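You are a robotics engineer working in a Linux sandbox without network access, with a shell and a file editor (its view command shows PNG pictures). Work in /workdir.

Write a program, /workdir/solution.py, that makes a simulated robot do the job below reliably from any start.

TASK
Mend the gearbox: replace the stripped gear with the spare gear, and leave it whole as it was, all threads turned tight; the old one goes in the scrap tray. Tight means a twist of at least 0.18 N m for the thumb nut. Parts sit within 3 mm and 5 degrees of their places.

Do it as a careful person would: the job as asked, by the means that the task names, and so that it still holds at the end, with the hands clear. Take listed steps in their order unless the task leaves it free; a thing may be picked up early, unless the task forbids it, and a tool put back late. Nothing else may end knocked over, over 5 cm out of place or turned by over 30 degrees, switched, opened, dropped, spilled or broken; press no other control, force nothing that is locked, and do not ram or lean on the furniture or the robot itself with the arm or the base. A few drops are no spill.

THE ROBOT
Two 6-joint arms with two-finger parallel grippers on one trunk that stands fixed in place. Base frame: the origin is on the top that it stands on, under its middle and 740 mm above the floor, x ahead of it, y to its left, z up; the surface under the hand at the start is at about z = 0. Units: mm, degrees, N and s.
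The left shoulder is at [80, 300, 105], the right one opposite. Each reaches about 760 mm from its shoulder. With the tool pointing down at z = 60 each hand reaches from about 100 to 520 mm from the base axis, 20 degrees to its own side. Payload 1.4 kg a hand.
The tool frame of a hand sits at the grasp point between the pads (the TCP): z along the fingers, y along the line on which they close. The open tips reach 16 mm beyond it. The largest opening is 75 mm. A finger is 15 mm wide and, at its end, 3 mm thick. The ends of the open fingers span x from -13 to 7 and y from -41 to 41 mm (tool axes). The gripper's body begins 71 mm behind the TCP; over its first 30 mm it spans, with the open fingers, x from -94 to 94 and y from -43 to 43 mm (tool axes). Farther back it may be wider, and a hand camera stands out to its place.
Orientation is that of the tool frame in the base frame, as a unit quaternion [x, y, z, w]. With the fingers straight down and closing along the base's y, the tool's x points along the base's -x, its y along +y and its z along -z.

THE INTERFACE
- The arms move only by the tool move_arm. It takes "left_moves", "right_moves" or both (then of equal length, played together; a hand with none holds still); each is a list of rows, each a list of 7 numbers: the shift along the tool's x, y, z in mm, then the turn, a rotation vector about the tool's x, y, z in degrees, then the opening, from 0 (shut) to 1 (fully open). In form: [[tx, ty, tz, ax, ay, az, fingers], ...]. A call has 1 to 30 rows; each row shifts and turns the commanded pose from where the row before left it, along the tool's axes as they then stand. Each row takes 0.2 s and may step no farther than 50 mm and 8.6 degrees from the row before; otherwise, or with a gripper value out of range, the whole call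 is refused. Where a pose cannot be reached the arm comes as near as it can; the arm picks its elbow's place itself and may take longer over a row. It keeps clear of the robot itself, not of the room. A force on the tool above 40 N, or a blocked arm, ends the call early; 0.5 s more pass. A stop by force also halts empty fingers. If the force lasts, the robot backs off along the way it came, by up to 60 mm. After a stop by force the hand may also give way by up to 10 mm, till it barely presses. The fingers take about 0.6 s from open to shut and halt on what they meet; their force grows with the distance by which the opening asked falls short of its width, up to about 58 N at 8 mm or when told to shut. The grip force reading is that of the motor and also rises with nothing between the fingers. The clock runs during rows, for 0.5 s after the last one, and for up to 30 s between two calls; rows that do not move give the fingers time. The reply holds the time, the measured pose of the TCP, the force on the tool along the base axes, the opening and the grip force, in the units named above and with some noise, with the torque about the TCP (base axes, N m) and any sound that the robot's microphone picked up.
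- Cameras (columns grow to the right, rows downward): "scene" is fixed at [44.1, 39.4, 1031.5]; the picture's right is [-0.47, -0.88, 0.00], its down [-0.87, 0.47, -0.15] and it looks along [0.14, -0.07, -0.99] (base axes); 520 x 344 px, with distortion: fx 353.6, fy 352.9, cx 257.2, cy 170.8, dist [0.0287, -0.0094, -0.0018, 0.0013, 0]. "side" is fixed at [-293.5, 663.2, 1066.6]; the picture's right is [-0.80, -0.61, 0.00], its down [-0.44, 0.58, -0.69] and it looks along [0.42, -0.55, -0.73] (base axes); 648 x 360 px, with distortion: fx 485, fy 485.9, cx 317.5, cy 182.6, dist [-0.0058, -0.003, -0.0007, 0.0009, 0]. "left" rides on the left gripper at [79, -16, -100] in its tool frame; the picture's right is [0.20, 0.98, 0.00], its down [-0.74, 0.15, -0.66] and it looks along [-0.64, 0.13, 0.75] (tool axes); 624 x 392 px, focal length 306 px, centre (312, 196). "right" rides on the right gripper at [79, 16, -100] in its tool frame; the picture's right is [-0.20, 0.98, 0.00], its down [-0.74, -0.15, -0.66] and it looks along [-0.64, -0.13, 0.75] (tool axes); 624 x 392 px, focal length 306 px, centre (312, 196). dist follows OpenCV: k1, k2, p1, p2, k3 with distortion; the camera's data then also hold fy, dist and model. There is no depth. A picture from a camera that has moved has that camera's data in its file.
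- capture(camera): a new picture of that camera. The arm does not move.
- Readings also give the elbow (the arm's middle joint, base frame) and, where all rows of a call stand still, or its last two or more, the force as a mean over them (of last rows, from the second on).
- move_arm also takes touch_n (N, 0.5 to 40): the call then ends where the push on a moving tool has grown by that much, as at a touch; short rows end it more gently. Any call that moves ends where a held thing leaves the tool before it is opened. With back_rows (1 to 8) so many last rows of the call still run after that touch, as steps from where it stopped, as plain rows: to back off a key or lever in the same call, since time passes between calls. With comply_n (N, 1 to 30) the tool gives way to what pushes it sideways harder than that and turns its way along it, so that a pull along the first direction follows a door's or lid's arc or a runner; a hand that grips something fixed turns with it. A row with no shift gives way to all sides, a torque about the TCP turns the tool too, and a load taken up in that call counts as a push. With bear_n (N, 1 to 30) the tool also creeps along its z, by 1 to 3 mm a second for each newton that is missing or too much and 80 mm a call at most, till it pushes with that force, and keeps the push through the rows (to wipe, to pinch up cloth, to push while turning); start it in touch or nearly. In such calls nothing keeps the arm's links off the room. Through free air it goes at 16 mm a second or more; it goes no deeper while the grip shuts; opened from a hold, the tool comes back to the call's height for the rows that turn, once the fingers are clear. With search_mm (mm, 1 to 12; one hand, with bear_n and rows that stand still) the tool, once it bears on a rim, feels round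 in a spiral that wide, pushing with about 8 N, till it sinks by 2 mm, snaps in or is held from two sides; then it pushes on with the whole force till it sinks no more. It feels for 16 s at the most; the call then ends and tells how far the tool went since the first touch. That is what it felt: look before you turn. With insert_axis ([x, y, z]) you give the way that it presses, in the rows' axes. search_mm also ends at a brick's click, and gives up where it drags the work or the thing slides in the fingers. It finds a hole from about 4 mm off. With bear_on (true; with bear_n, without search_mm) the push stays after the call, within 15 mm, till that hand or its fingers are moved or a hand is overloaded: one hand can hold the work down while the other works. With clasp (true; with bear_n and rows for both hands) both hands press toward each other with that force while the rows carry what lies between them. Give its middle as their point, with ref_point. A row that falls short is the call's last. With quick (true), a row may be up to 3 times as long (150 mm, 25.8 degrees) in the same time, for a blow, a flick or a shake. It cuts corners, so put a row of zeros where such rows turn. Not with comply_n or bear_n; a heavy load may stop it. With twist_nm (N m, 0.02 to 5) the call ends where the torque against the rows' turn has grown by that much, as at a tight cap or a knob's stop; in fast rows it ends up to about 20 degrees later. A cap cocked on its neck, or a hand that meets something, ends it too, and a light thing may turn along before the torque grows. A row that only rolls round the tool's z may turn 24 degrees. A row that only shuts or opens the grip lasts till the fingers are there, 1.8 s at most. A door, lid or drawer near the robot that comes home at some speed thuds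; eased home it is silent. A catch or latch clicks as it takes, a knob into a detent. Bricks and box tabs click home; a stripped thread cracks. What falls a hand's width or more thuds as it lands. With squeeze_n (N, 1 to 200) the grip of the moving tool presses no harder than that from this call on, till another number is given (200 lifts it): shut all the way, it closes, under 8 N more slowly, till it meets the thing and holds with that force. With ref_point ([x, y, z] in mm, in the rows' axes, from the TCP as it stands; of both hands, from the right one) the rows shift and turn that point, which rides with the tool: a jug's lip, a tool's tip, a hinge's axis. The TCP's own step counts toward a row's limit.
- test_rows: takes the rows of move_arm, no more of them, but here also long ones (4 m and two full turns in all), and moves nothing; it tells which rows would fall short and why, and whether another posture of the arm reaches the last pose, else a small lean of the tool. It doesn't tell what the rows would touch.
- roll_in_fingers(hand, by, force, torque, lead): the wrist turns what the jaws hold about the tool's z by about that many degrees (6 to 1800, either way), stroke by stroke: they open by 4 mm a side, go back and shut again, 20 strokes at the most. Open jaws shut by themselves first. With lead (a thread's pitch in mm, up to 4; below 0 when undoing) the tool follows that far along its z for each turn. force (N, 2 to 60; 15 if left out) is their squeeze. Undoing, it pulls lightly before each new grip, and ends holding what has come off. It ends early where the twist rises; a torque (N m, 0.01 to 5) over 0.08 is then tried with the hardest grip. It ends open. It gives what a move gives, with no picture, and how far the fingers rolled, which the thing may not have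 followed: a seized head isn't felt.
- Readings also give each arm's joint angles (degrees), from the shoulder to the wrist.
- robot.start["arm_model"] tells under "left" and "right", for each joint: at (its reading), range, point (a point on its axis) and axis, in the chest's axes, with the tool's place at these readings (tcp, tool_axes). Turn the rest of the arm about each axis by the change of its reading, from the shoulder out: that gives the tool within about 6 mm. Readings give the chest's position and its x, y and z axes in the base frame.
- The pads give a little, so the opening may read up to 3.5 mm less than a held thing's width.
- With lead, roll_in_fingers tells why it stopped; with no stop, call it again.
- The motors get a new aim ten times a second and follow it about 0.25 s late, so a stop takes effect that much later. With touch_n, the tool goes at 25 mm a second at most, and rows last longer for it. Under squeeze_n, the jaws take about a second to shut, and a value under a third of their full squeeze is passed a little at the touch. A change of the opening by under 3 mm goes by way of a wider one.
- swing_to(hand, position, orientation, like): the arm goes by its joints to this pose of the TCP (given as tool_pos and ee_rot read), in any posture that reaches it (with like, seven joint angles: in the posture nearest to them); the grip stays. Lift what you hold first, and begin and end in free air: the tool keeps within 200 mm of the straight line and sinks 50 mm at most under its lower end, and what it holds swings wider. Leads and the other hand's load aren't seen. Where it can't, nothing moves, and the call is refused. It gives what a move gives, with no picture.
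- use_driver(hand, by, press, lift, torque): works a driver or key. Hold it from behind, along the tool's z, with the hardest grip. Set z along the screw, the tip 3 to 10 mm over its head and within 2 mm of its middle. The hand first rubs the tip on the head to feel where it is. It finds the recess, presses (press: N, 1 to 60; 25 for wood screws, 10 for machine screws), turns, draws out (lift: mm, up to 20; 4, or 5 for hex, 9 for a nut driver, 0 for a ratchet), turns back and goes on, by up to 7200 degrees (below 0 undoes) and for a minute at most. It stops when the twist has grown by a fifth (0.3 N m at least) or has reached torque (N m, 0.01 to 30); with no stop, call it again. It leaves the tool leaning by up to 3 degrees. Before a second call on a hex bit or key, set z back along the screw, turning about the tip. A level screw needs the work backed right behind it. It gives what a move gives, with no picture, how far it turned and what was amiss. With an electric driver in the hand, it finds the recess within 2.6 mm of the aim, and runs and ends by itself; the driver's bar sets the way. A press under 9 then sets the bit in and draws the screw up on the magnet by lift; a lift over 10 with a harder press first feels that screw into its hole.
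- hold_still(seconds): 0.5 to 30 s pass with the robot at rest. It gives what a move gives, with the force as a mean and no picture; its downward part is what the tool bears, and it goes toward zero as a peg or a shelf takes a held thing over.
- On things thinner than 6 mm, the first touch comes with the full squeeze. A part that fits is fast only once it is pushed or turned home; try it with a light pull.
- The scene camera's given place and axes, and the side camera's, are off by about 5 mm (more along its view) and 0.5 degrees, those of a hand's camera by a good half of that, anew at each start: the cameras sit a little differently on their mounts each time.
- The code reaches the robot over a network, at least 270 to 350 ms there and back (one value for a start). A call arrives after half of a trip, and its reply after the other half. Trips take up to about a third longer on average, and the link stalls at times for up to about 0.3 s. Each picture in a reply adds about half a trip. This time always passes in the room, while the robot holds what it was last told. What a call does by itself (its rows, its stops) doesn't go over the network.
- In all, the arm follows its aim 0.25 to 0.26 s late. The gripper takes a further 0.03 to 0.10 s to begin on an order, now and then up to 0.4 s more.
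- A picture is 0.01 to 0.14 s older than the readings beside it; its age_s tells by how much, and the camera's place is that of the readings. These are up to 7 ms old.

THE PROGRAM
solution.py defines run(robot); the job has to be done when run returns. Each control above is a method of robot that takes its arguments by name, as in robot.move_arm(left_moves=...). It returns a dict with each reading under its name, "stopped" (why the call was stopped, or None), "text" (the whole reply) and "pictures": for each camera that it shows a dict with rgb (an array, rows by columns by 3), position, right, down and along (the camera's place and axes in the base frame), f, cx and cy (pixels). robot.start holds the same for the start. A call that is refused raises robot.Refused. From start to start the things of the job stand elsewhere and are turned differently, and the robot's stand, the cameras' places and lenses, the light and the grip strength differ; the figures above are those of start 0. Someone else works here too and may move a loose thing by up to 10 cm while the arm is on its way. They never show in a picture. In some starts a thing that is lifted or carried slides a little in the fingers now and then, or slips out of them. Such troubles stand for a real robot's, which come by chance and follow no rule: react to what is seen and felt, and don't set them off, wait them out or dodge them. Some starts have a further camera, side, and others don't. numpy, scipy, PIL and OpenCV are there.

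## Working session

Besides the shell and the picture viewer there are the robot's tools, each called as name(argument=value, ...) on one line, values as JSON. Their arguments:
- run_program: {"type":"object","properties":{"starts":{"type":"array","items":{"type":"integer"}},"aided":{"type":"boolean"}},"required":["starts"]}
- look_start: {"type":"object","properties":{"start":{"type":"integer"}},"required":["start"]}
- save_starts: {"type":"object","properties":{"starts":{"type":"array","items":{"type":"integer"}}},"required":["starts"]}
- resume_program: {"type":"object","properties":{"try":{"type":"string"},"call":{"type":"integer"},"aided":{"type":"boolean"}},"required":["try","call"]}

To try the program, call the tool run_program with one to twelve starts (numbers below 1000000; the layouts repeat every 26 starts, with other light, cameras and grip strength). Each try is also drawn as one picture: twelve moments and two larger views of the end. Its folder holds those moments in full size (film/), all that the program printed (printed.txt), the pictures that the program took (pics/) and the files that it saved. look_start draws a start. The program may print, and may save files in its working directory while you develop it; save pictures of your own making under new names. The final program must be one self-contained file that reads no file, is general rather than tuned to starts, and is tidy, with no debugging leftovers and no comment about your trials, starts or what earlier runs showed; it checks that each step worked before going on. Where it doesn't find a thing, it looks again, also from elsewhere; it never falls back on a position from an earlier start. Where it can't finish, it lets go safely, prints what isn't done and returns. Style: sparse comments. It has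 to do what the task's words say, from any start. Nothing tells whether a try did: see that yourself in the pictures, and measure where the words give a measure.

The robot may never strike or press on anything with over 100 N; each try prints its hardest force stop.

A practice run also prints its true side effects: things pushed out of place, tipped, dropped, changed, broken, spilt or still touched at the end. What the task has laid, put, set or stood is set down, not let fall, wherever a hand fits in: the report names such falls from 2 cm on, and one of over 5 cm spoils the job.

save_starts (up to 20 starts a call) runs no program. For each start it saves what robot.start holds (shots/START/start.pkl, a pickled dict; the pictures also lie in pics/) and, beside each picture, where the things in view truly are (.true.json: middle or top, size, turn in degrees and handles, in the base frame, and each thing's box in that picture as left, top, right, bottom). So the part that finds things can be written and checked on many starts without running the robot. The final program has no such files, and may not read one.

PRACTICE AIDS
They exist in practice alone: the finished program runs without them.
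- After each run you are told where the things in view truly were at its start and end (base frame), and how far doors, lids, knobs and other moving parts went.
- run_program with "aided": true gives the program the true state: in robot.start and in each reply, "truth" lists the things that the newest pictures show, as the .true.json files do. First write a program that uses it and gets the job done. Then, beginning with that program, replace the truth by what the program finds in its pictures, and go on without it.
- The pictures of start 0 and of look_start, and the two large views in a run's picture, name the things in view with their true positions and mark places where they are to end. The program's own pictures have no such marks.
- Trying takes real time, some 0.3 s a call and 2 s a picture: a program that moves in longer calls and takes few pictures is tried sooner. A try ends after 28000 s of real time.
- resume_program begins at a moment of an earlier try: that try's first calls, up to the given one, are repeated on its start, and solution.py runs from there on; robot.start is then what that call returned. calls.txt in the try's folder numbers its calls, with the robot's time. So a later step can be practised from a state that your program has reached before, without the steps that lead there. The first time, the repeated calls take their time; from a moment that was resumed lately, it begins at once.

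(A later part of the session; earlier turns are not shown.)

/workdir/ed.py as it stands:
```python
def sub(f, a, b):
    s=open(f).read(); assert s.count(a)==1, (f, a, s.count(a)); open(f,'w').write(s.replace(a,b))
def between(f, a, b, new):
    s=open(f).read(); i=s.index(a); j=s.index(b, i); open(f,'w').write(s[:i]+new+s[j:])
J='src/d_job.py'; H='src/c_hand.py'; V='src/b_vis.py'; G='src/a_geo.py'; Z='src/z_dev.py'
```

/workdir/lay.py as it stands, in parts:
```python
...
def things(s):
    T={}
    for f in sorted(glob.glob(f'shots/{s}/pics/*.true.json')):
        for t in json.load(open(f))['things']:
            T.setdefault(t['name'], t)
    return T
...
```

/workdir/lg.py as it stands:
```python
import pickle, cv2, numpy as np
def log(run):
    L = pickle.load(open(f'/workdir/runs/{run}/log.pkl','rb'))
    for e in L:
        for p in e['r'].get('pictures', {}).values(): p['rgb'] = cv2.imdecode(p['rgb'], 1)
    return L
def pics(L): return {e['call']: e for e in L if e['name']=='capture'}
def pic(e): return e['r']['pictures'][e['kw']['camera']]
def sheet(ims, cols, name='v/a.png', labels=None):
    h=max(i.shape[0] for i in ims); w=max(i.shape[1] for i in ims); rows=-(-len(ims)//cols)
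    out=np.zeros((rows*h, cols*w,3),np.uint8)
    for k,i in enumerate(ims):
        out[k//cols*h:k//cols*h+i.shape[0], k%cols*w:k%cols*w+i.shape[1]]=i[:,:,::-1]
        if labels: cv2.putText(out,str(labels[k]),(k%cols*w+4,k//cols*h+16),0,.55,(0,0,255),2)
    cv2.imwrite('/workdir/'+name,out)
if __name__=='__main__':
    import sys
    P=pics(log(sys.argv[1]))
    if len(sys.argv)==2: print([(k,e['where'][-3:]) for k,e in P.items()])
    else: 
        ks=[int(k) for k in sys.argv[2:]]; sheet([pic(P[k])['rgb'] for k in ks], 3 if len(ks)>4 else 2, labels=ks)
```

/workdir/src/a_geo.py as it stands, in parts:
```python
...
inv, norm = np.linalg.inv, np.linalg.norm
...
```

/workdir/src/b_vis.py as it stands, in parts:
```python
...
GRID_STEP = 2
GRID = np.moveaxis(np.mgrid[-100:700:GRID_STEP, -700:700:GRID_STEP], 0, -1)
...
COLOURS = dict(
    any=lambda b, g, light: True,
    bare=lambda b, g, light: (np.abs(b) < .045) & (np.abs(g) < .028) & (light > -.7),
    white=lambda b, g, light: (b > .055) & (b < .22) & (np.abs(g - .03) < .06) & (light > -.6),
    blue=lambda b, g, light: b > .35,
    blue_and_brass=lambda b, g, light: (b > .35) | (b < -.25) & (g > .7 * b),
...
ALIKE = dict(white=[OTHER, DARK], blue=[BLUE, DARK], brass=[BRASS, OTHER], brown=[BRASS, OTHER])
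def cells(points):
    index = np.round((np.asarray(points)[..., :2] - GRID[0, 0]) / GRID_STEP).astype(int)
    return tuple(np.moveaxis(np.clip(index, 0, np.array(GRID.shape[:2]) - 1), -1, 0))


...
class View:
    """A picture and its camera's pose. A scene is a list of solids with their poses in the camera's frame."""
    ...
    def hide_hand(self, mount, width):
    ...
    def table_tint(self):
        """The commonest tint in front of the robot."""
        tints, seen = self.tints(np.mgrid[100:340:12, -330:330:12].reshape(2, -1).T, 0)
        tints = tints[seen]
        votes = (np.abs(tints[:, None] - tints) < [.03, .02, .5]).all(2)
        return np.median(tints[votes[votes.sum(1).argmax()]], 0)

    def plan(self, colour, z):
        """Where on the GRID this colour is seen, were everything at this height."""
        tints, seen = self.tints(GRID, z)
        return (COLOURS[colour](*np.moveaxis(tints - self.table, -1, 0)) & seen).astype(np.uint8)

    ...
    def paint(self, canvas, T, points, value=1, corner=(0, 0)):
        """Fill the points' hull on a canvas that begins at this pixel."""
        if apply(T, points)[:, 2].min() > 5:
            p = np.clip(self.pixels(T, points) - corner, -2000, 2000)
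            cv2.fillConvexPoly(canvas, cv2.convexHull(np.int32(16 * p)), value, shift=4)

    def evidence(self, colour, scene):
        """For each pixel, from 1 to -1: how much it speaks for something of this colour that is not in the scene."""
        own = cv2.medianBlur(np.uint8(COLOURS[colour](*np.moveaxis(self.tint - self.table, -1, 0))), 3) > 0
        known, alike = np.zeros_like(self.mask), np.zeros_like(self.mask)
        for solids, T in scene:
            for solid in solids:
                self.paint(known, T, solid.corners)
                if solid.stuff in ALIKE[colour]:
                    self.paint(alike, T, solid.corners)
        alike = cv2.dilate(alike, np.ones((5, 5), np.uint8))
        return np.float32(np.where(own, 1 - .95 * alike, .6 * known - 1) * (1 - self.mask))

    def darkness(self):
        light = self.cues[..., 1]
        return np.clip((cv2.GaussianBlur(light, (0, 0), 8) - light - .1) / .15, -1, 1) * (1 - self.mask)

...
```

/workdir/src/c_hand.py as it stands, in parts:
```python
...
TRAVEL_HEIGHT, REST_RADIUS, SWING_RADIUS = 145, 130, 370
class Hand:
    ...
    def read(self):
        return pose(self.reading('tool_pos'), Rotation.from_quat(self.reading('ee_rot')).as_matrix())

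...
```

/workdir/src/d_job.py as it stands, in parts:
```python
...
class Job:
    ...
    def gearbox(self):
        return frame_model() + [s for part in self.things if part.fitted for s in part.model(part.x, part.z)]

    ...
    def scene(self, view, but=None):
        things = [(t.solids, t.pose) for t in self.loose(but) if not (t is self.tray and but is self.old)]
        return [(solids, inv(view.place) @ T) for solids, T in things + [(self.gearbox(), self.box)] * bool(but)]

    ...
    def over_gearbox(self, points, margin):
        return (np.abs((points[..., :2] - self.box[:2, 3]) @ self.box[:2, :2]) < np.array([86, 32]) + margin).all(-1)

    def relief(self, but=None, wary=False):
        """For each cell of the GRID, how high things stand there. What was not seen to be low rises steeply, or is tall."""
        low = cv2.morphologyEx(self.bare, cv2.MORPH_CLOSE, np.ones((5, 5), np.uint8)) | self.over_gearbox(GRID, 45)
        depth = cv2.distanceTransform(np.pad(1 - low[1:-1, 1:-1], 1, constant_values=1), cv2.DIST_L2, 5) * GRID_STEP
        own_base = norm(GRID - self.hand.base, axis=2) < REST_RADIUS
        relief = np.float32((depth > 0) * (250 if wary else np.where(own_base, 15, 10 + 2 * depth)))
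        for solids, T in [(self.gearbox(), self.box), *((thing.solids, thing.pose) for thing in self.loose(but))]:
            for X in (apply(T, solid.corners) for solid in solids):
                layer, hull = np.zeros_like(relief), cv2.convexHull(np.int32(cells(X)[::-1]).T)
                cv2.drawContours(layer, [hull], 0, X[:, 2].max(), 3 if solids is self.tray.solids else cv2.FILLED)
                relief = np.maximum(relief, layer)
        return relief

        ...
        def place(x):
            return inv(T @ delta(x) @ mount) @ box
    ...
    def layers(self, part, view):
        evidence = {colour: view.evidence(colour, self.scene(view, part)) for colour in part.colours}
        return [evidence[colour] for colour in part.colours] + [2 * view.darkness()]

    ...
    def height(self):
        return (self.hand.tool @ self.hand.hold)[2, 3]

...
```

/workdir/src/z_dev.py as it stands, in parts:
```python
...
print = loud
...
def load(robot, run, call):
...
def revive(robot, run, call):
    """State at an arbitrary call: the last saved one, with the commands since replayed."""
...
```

View /workdir/runs/034_start21/film.png

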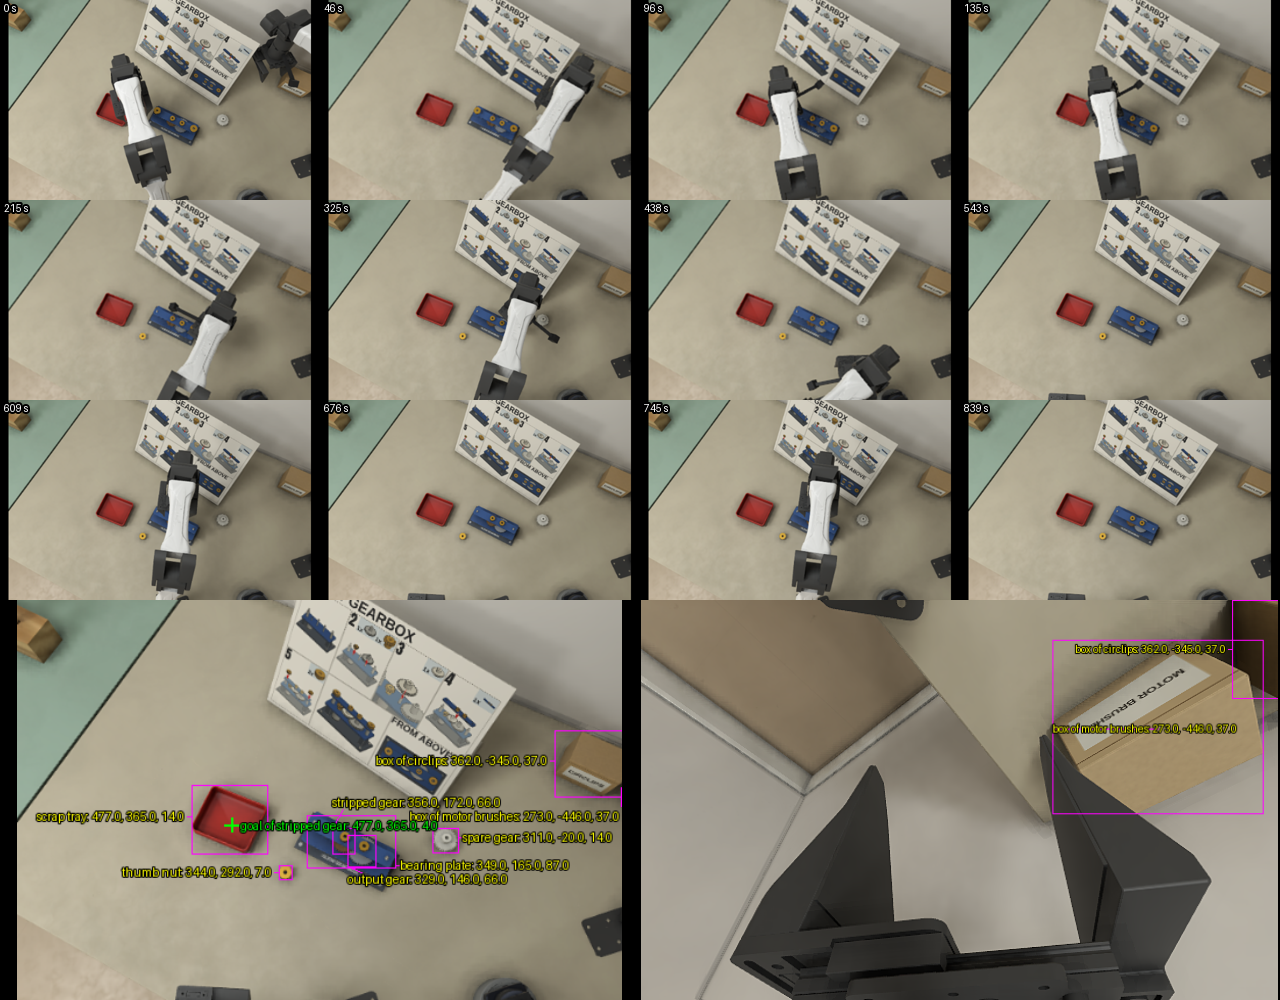

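```bash
cd /workdir && python - <<E
import pickle
L=pickle.load(open('runs/034_start27/log.pkl','rb'))
for e in L[486:499]:
    r=e['r']
    if e['name']=='move_arm': print(e['call'], e['where'][-8:-3], r['left_tool_pos'], r['left_elbow'], r['left_joint angles'], r['right_tool_pos'], 'leant' in r['text'])
E
python lg.py 034_start27 494 496 498
```

```text
487 ['recover', 'on_pin', 'travel', 'follow', 'move'] [104.5, 421.8, 144.7] [35.1, 226.5, 351.4] [-70.0, -21.4, 0.0, 117.4, 83.9, 90.0, 0.1] [322.0, -144.6, 135.9] False
489 ['rest', 'draw_in', 'travel', 'follow', 'move'] [104.5, 421.8, 144.7] [35.1, 226.5, 351.4] [-70.0, -21.4, 0.0, 117.4, 83.9, 90.0, 0.1] [169.8, -240.6, 148.6] False
490 ['bring_over', 'rest', 'travel', 'follow', 'move'] [104.5, 421.8, 144.7] [35.1, 226.5, 351.4] [-69.9, -21.4, 0.0, 117.4, 83.9, 90.0, 0.1] [111.5, -430.0, 145.9] False
491 ['calibrate', 'check_camera', 'travel', 'follow', 'move'] [191.3, 298.9, 144.8] [-14.5, 297.6, 348.3] [0.4, -21.1, 0.0, 117.2, 83.8, 90.0, 0.1] [111.4, -430.1, 145.9] False
493 ['bring_over', 'calibrate', 'travel', 'follow', 'move'] [311.5, -79.3, 147.2] [176.7, 116.2, 277.7] [57.6, 48.8, 0.0, 28.5, 89.9, 93.6, 2.0] [111.4, -430.2, 146.0] False
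495 ['bring_over', 'calibrate', 'travel', 'follow', 'move'] [361.9, -99.5, 164.9] [152.3, 137.6, 304.9] [60.2, 40.3, 0.0, 44.6, 73.3, 98.7, -62.2] [107.8, -427.5, 146.8] True
497 ['bring_over', 'calibrate', 'travel', 'follow', 'move'] [295.3, -100.2, 141.0] [172.2, 141.6, 300.5] [54.3, 42.1, 0.0, 43.3, 85.4, 89.9, 73.4] [108.5, -428.9, 146.6] True
499 ['find', 'hover', 'travel', 'follow', 'move'] [407.0, -24.6, 144.7] [210.5, 156.6, 289.2] [43.4, 45.3, 0.0, 36.1, 80.1, 90.8, -0.1] [108.6, -429.0, 146.6] False
```

View /workdir/runs/034_start27/film.png

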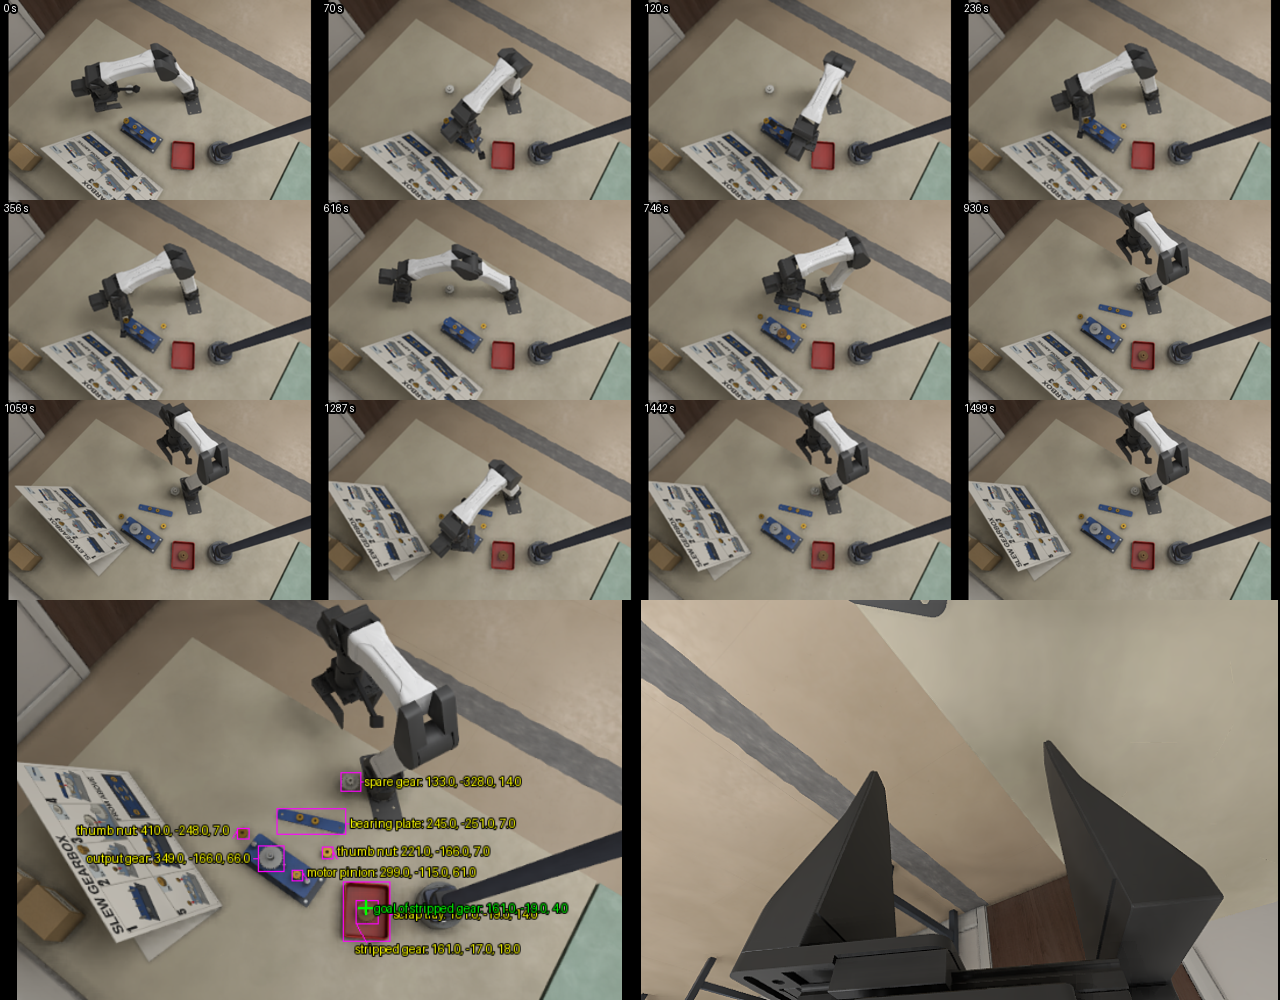

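```bash
cd /workdir && cat t26.py | head -40; cat > ev.py <<'E'
import sys, pickle, lg
src=open('src/a_geo.py').read()+open('src/b_vis.py').read()+open('src/c_hand.py').read()+open('src/d_job.py').read()+open('src/z_dev.py').read()
exec(src)
def at(run, call, L=None):
    """job and view at a capture call"""
    L = L or lg.log(run); e = L[call-1]
    job = revive(None, run, call); job.bare = job.bare.copy()
    cam = e['kw']['camera']; p = e['r']['pictures'][cam]
    if cam in ('left','right'):
        job.hand = job.hands[cam=='right']
        view = View(p, e['tool'] @ e['mount'], e['table']); view.hide_hand(e['mount'], e['width'])
    else:
        view = View(p); view.table = view.table_tint()
    return job, view, e
if __name__=='__main__':
    run, idx = sys.argv[1], int(sys.argv[2]); L=lg.log(run); ims=[]
    for c in map(int, sys.argv[3:]):
        job, view, e = at(run, c, L); part = job.things[idx]
        ev = np.max(job.layers(part, view)[:-1], 0)
        ims += [view.rgb.astype(np.uint8), np.uint8(np.dstack([127+127*ev]*3))]
    lg.sheet(ims, 4 if len(ims)>6 else 2)
    im=cv2.imread('v/a.png'); 
    if im.shape[1]>1900: cv2.imwrite('v/a.png', cv2.resize(im, None, fx=.75, fy=.75, interpolation=cv2.INTER_AREA))
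E
python ev.py 034_start13 4 456 460 560 572 576 591 595 607
```

```text
import sys, pickle, zlib, numpy as np, cv2, glob, time, lg
src=''.join(open(f).read() for f in sorted(glob.glob('src/[a-y]_*.py')))+open('src/z_dev.py').read()
exec(src)
def put(h,T):
    q=h.stance(T)[1]; R=h.kin.forward(q); h.reply=dict(h.reply); h.reply[h.side+'_tool_pos']=R[:3,3]; h.reply[h.side+'_ee_rot']=Rotation.from_matrix(R[:3,:3]).as_quat(); h.reply[h.side+'_joint angles']=np.insert(q,2,0); h.reply[h.side+'_width']=17
for k,c in enumerate(pickle.load(open('old/cases27.pkl','rb'))):
    if k in (1,5,8) or len(sys.argv)>1 and str(k) not in sys.argv[1:]: continue
    st=pickle.load(open(f"runs/{c['run']}/states.pkl",'rb')); job=load(None,c['run'],max(s for s in st if s<c['call'])); h=job.hand; h.held=None
    e=c['hand'][0]
    for p,(T,f) in zip(job.things,e['parts']): p.pose,p.fitted=T,f
    part=next(p for p in job.things if p.name==c['truth']['name'] and p.pose is None)
    views=[]
    for e in c['hand']:
        v=View(lg.pic(e), e['tool']@e['mount'], e['table']); v.hide_hand(e['mount'],e['width']); views.append(v)
    fixed=[View(lg.pic(e)) for e in c['fixed']]
    for v in fixed: v.table=v.table_tint()
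    print('\n',k,part.name,c['truth']['centre'],c['truth']['tilt'],'strays',[[T[:2,3].round().tolist() for T in job.strays(part,v)] for v in fixed+views[:1]])
    it=iter(views); h.look=lambda: next(it); job.hover=lambda *a: None; h.reaches=lambda T: True; W=[]; h.follow=lambda way,**k: W.append(way)
    t=time.time(); ok=job.make_out(part,job.strays(part,views[0])[0][:2,3]); print('  made out',ok,apply(part.pose,part.middle),round(slant(part.pose)),f'{time.time()-t:.1f}s')
    try:
        t=time.time(); tool,hold,width=job.any_grasp(part); T=part.pose@tool; tilt,way=job.laying(part,hold,width)
        print(f'  grasp w {width:.0f} lean {slant(T@DOWN):.0f} cam {T[2,0]:.1f} heading {h.heading(T):.0f} q',h.solve(T),f'pad {apply(inv(hold),PAD)} -> tilt {tilt:.0f} lean {slant(way[0]@DOWN):.0f} n {len(way)} {time.time()-t:.1f}s')
        put(h,raised(T,25)); h.held,h.hold,h.span=part,hold,width
        t=time.time(); P=job.free_spot(); job.carry(raised(P@way[0],34)); print('  spot',P[:2,3],h.solve(P@way[0]),[(int(E[2,3]),int(slant(E@DOWN))) for E in W[0]],f'{time.time()-t:.1f}s')
    except Trouble as t: print('  ',t)
```

View /workdir/v/a.png

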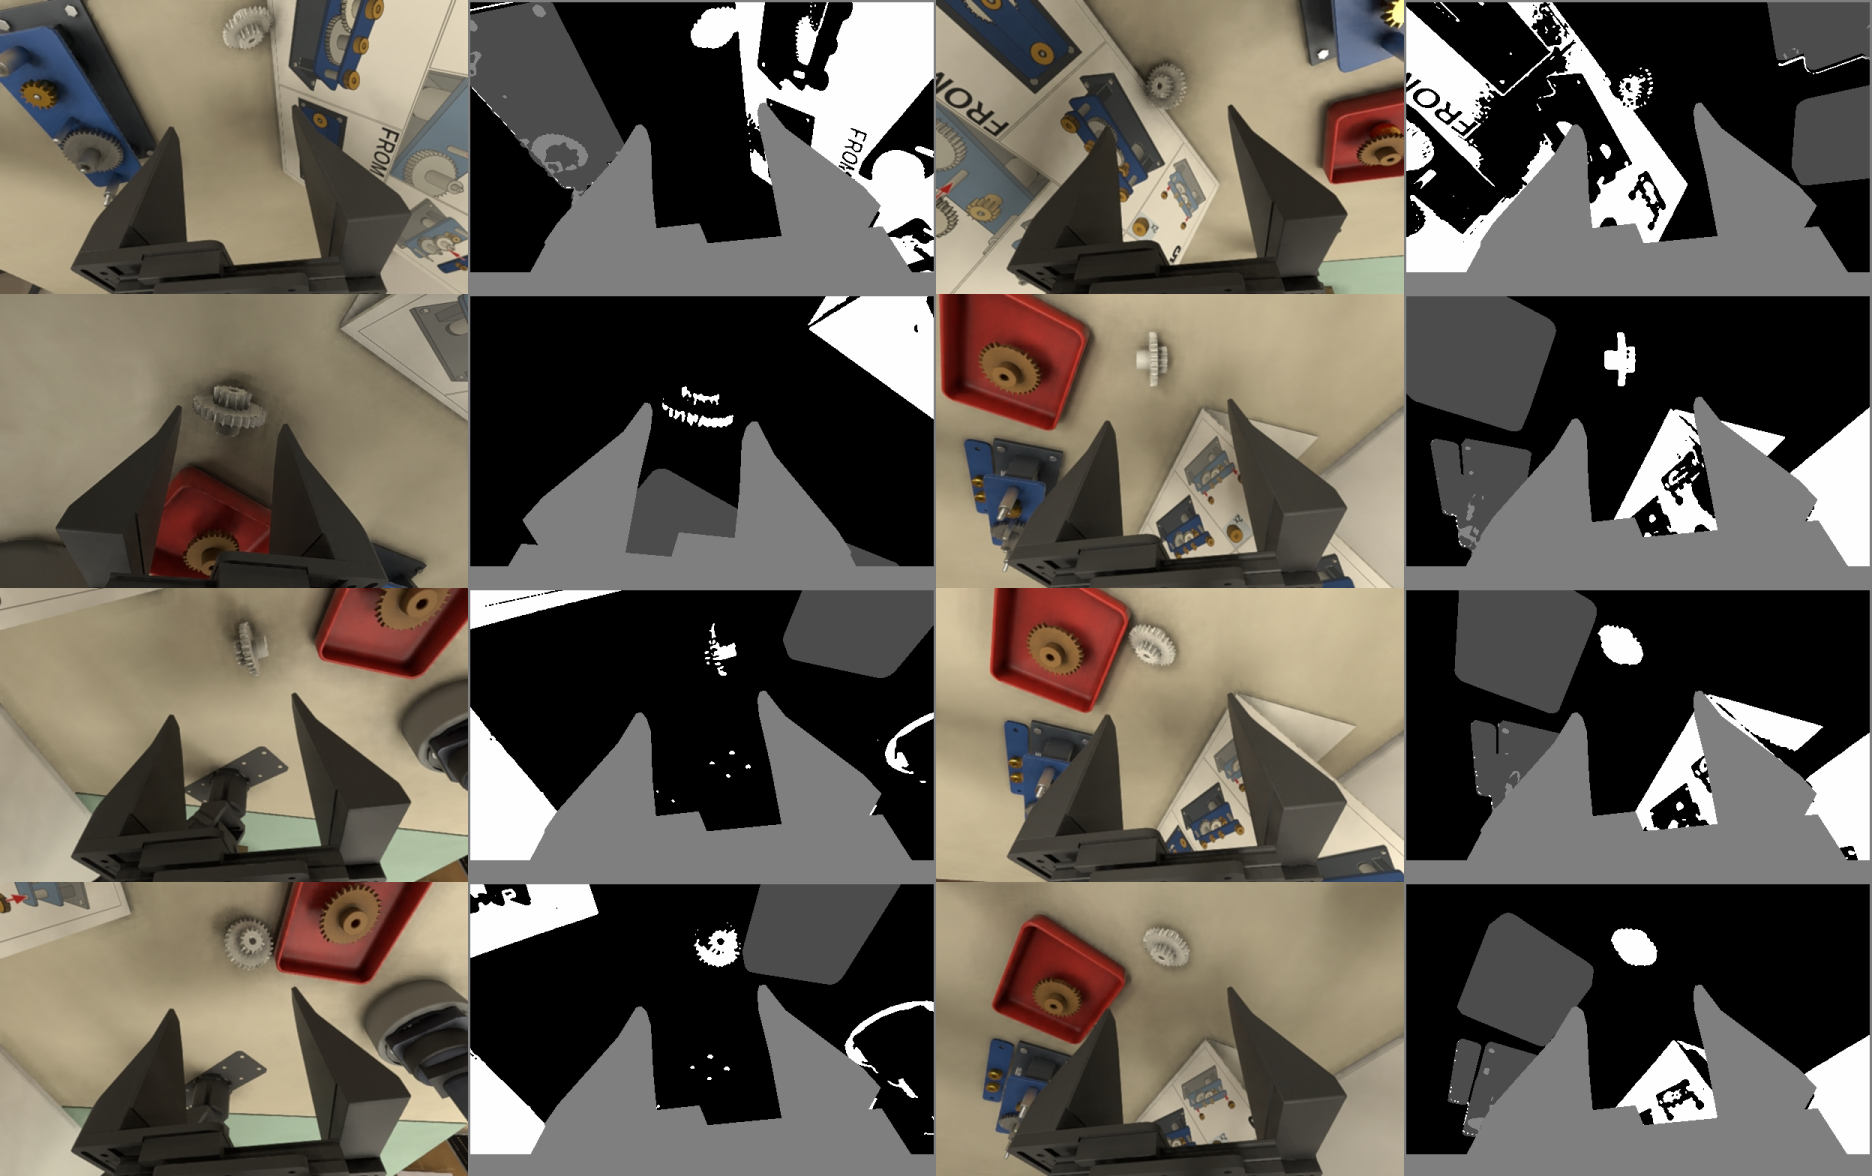

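```bash
cd /workdir && cat > t31.py <<'E'
from ev import *
L=lg.log('034_start13'); ims=[]
for c,(x,y) in ((460,(305,115)),(560,(305,155)),(576,(335,78)),(595,(330,80))):
    job, view, e = at('034_start13', c, L)
    t=(view.tint-view.table)[y-60:y+60,x-70:x+70]
    ims+=[view.rgb[y-60:y+60,x-70:x+70].astype(np.uint8)]+[cv2.applyColorMap(np.uint8(np.clip((t[...,k]-lo)/(hi-lo),0,1)*255),cv2.COLORMAP_JET)[...,::-1] for k,lo,hi in ((0,-.05,.25),(1,-.05,.15),(2,-2,.5))]
    print(view.table)
lg.sheet([cv2.resize(i,None,fx=2,fy=2) for i in ims],4)
E
python t31.py
```

```text
[-0.27 -0.08  5.06]
[-0.25 -0.07  4.99]
[-0.27 -0.08  5.06]
[-0.27 -0.08  5.06]
```

View /workdir/v/a.png

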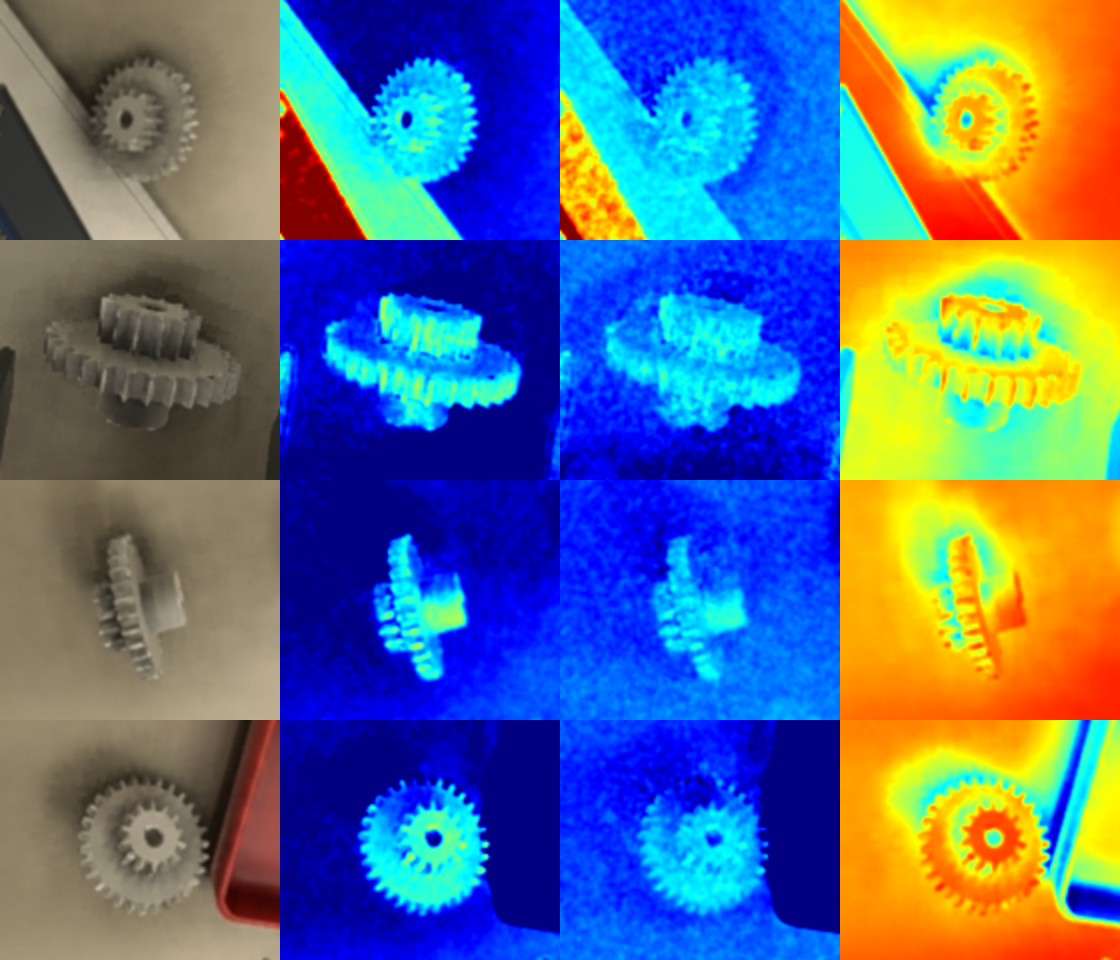

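```bash
cd /workdir && python - <<'E'
from ed import *
between(V, "    def evidence(self, colour, scene):", "    def darkness(self):", '''    def shows(self, plan, z):
        """For each pixel, the plan's value where its ray comes down to this height."""
        pixels = np.moveaxis(np.indices(self.mask.shape)[::-1], 0, -1)
        rays = np.dstack([(pixels - self.middle) / self.focal, np.ones(self.mask.shape)]) @ self.place[:3, :3].T
        return plan[cells(self.place[:3, 3] + rays * (z - self.place[2, 3]) / np.minimum(rays[..., 2:], -.01))]

    def evidence(self, colour, scene, allowed=True):
        """For each pixel, from 1 to -1: how much it speaks for something of this colour that is not in the scene."""
        b, g, light = np.moveaxis(self.tint - self.table, -1, 0)
        table = np.float32((np.abs(b + .03) < .08) & (np.abs(g) < .05) & (self.mask == 0))
        b = b - cv2.blur(b * table, (141, 141)) / (cv2.blur(table, (141, 141)) + .02)
        own = cv2.medianBlur(np.uint8(COLOURS['shaded_white' if colour == 'white' else colour](b, g, light)), 3) > 0
        known, alike = np.zeros_like(self.mask), np.zeros_like(self.mask)
        for solids, T in scene:
            for solid in solids:
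                self.paint(known, T, solid.corners)
                if solid.stuff in ALIKE[colour]:
                    self.paint(alike, T, solid.corners)
        alike = cv2.dilate(alike, np.ones((5, 5), np.uint8))
        return np.float32(np.where(own, (1 - .95 * alike) * (known | allowed), .6 * known - 1) * (1 - self.mask))

''')
sub(V, "    blue=lambda b, g, light: b > .35,", "    shaded_white=lambda b, g, light: (b > .04) & (b < .22) & (np.abs(g - .03) < .06) & (light > -1.5),\n    blue=lambda b, g, light: b > .35,")
sub(J, '''        evidence = {colour: view.evidence(colour, self.scene(view, part)) for colour in part.colours}
''', '''        allowed = view.shows(self.relief(part) < 32, 14)
        evidence = {colour: view.evidence(colour, self.scene(view, part), allowed) for colour in set(part.colours)}
''')
E
python ev.py 034_start13 4 456 460 560 572 576 591 595 607
```

```text
(no output)
```

View /workdir/v/a.png

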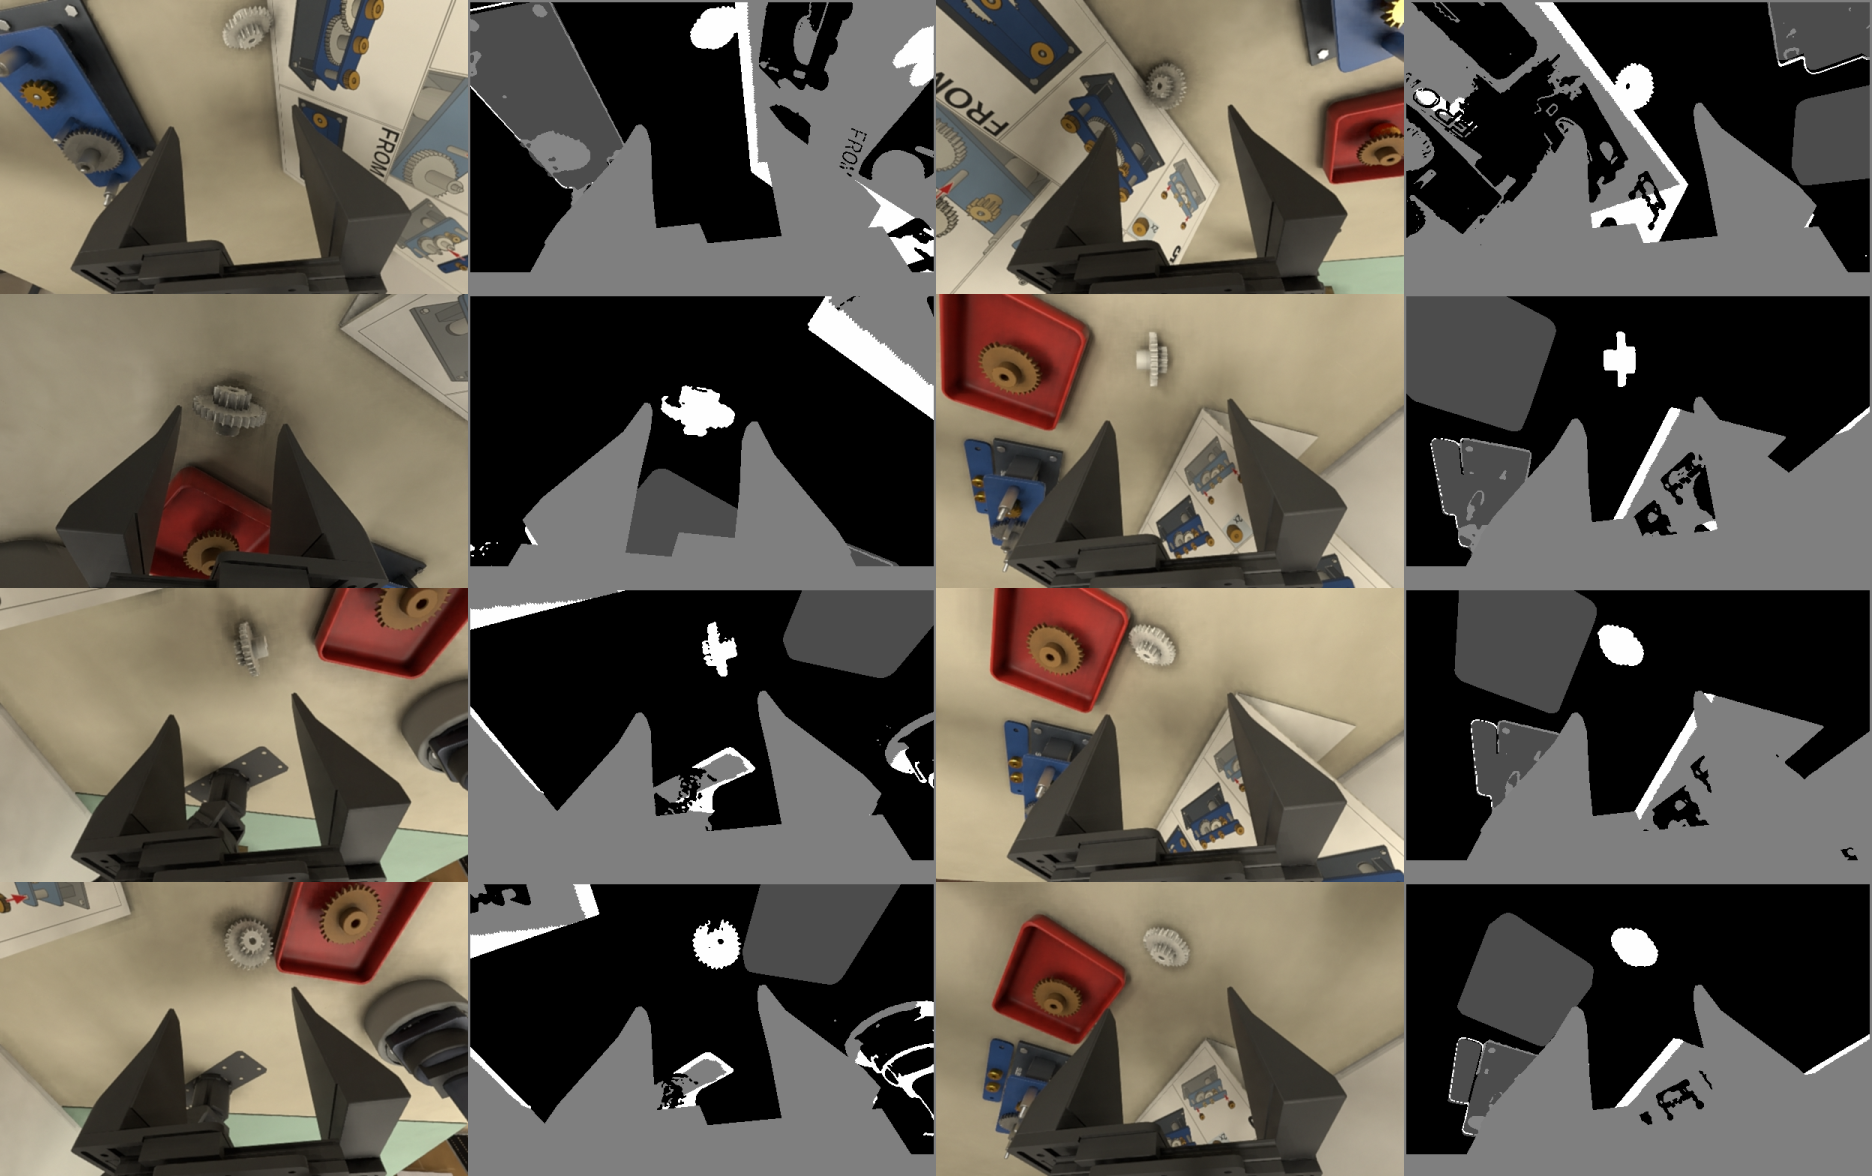

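```bash
cd /workdir && python - <<'E'
from ed import *
between(V, "    def shows(self, plan, z):", "    def evidence(", '''    def clear_of(self, relief):
        """For each pixel, whether its ray gets down to the table without meeting this relief."""
        pixels = np.moveaxis(np.indices(self.mask.shape)[::-1], 0, -1)
        rays = np.dstack([(pixels - self.middle) / self.focal, np.ones(self.mask.shape)]) @ self.place[:3, :3].T
        rays /= np.minimum(rays[..., 2:], -.01)
        return np.all([relief[cells(self.place[:3, 3] + rays * (z - self.place[2, 3]))] < z + 16 for z in (0, 40, 90)], 0)

''')
between(J, "    def relief(self, but=None, wary=False):", "        for solids, T in [(self.gearbox(), self.box), *((thing", '''    def unknown(self, wary=False):
        """How high things may stand on the cells of the GRID that were not seen to be low: rising steeply, or tall."""
        low = cv2.morphologyEx(self.bare, cv2.MORPH_CLOSE, np.ones((5, 5), np.uint8)) | self.over_gearbox(GRID, 45)
        depth = cv2.distanceTransform(np.pad(1 - low[1:-1, 1:-1], 1, constant_values=1), cv2.DIST_L2, 5) * GRID_STEP
        own_base = norm(GRID - self.hand.base, axis=2) < REST_RADIUS
        return np.float32((depth > 0) * (250 if wary else np.where(own_base, 15, 10 + 2 * depth)))

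    def relief(self, but=None, wary=False):
        """For each cell of the GRID, how high things stand there."""
        relief = self.unknown(wary)
''')
sub(J, "view.shows(self.relief(part) < 32, 14)", "view.clear_of(self.unknown())")
E
python ev.py 034_start13 4 456 460 560 572 576 386 387 607;  python - <<'E'
import pickle
L=pickle.load(open('/workdir/runs/034_start13/log.pkl','rb'))
print([(e['call'],e['kw']['camera']) for e in L[380:400] if e['name']=='capture'])
E
```

```text
[(381, 'right'), (383, 'right'), (386, 'scene'), (387, 'side'), (389, 'right'), (391, 'scene'), (392, 'side'), (394, 'right'), (397, 'right'), (399, 'right')]
```

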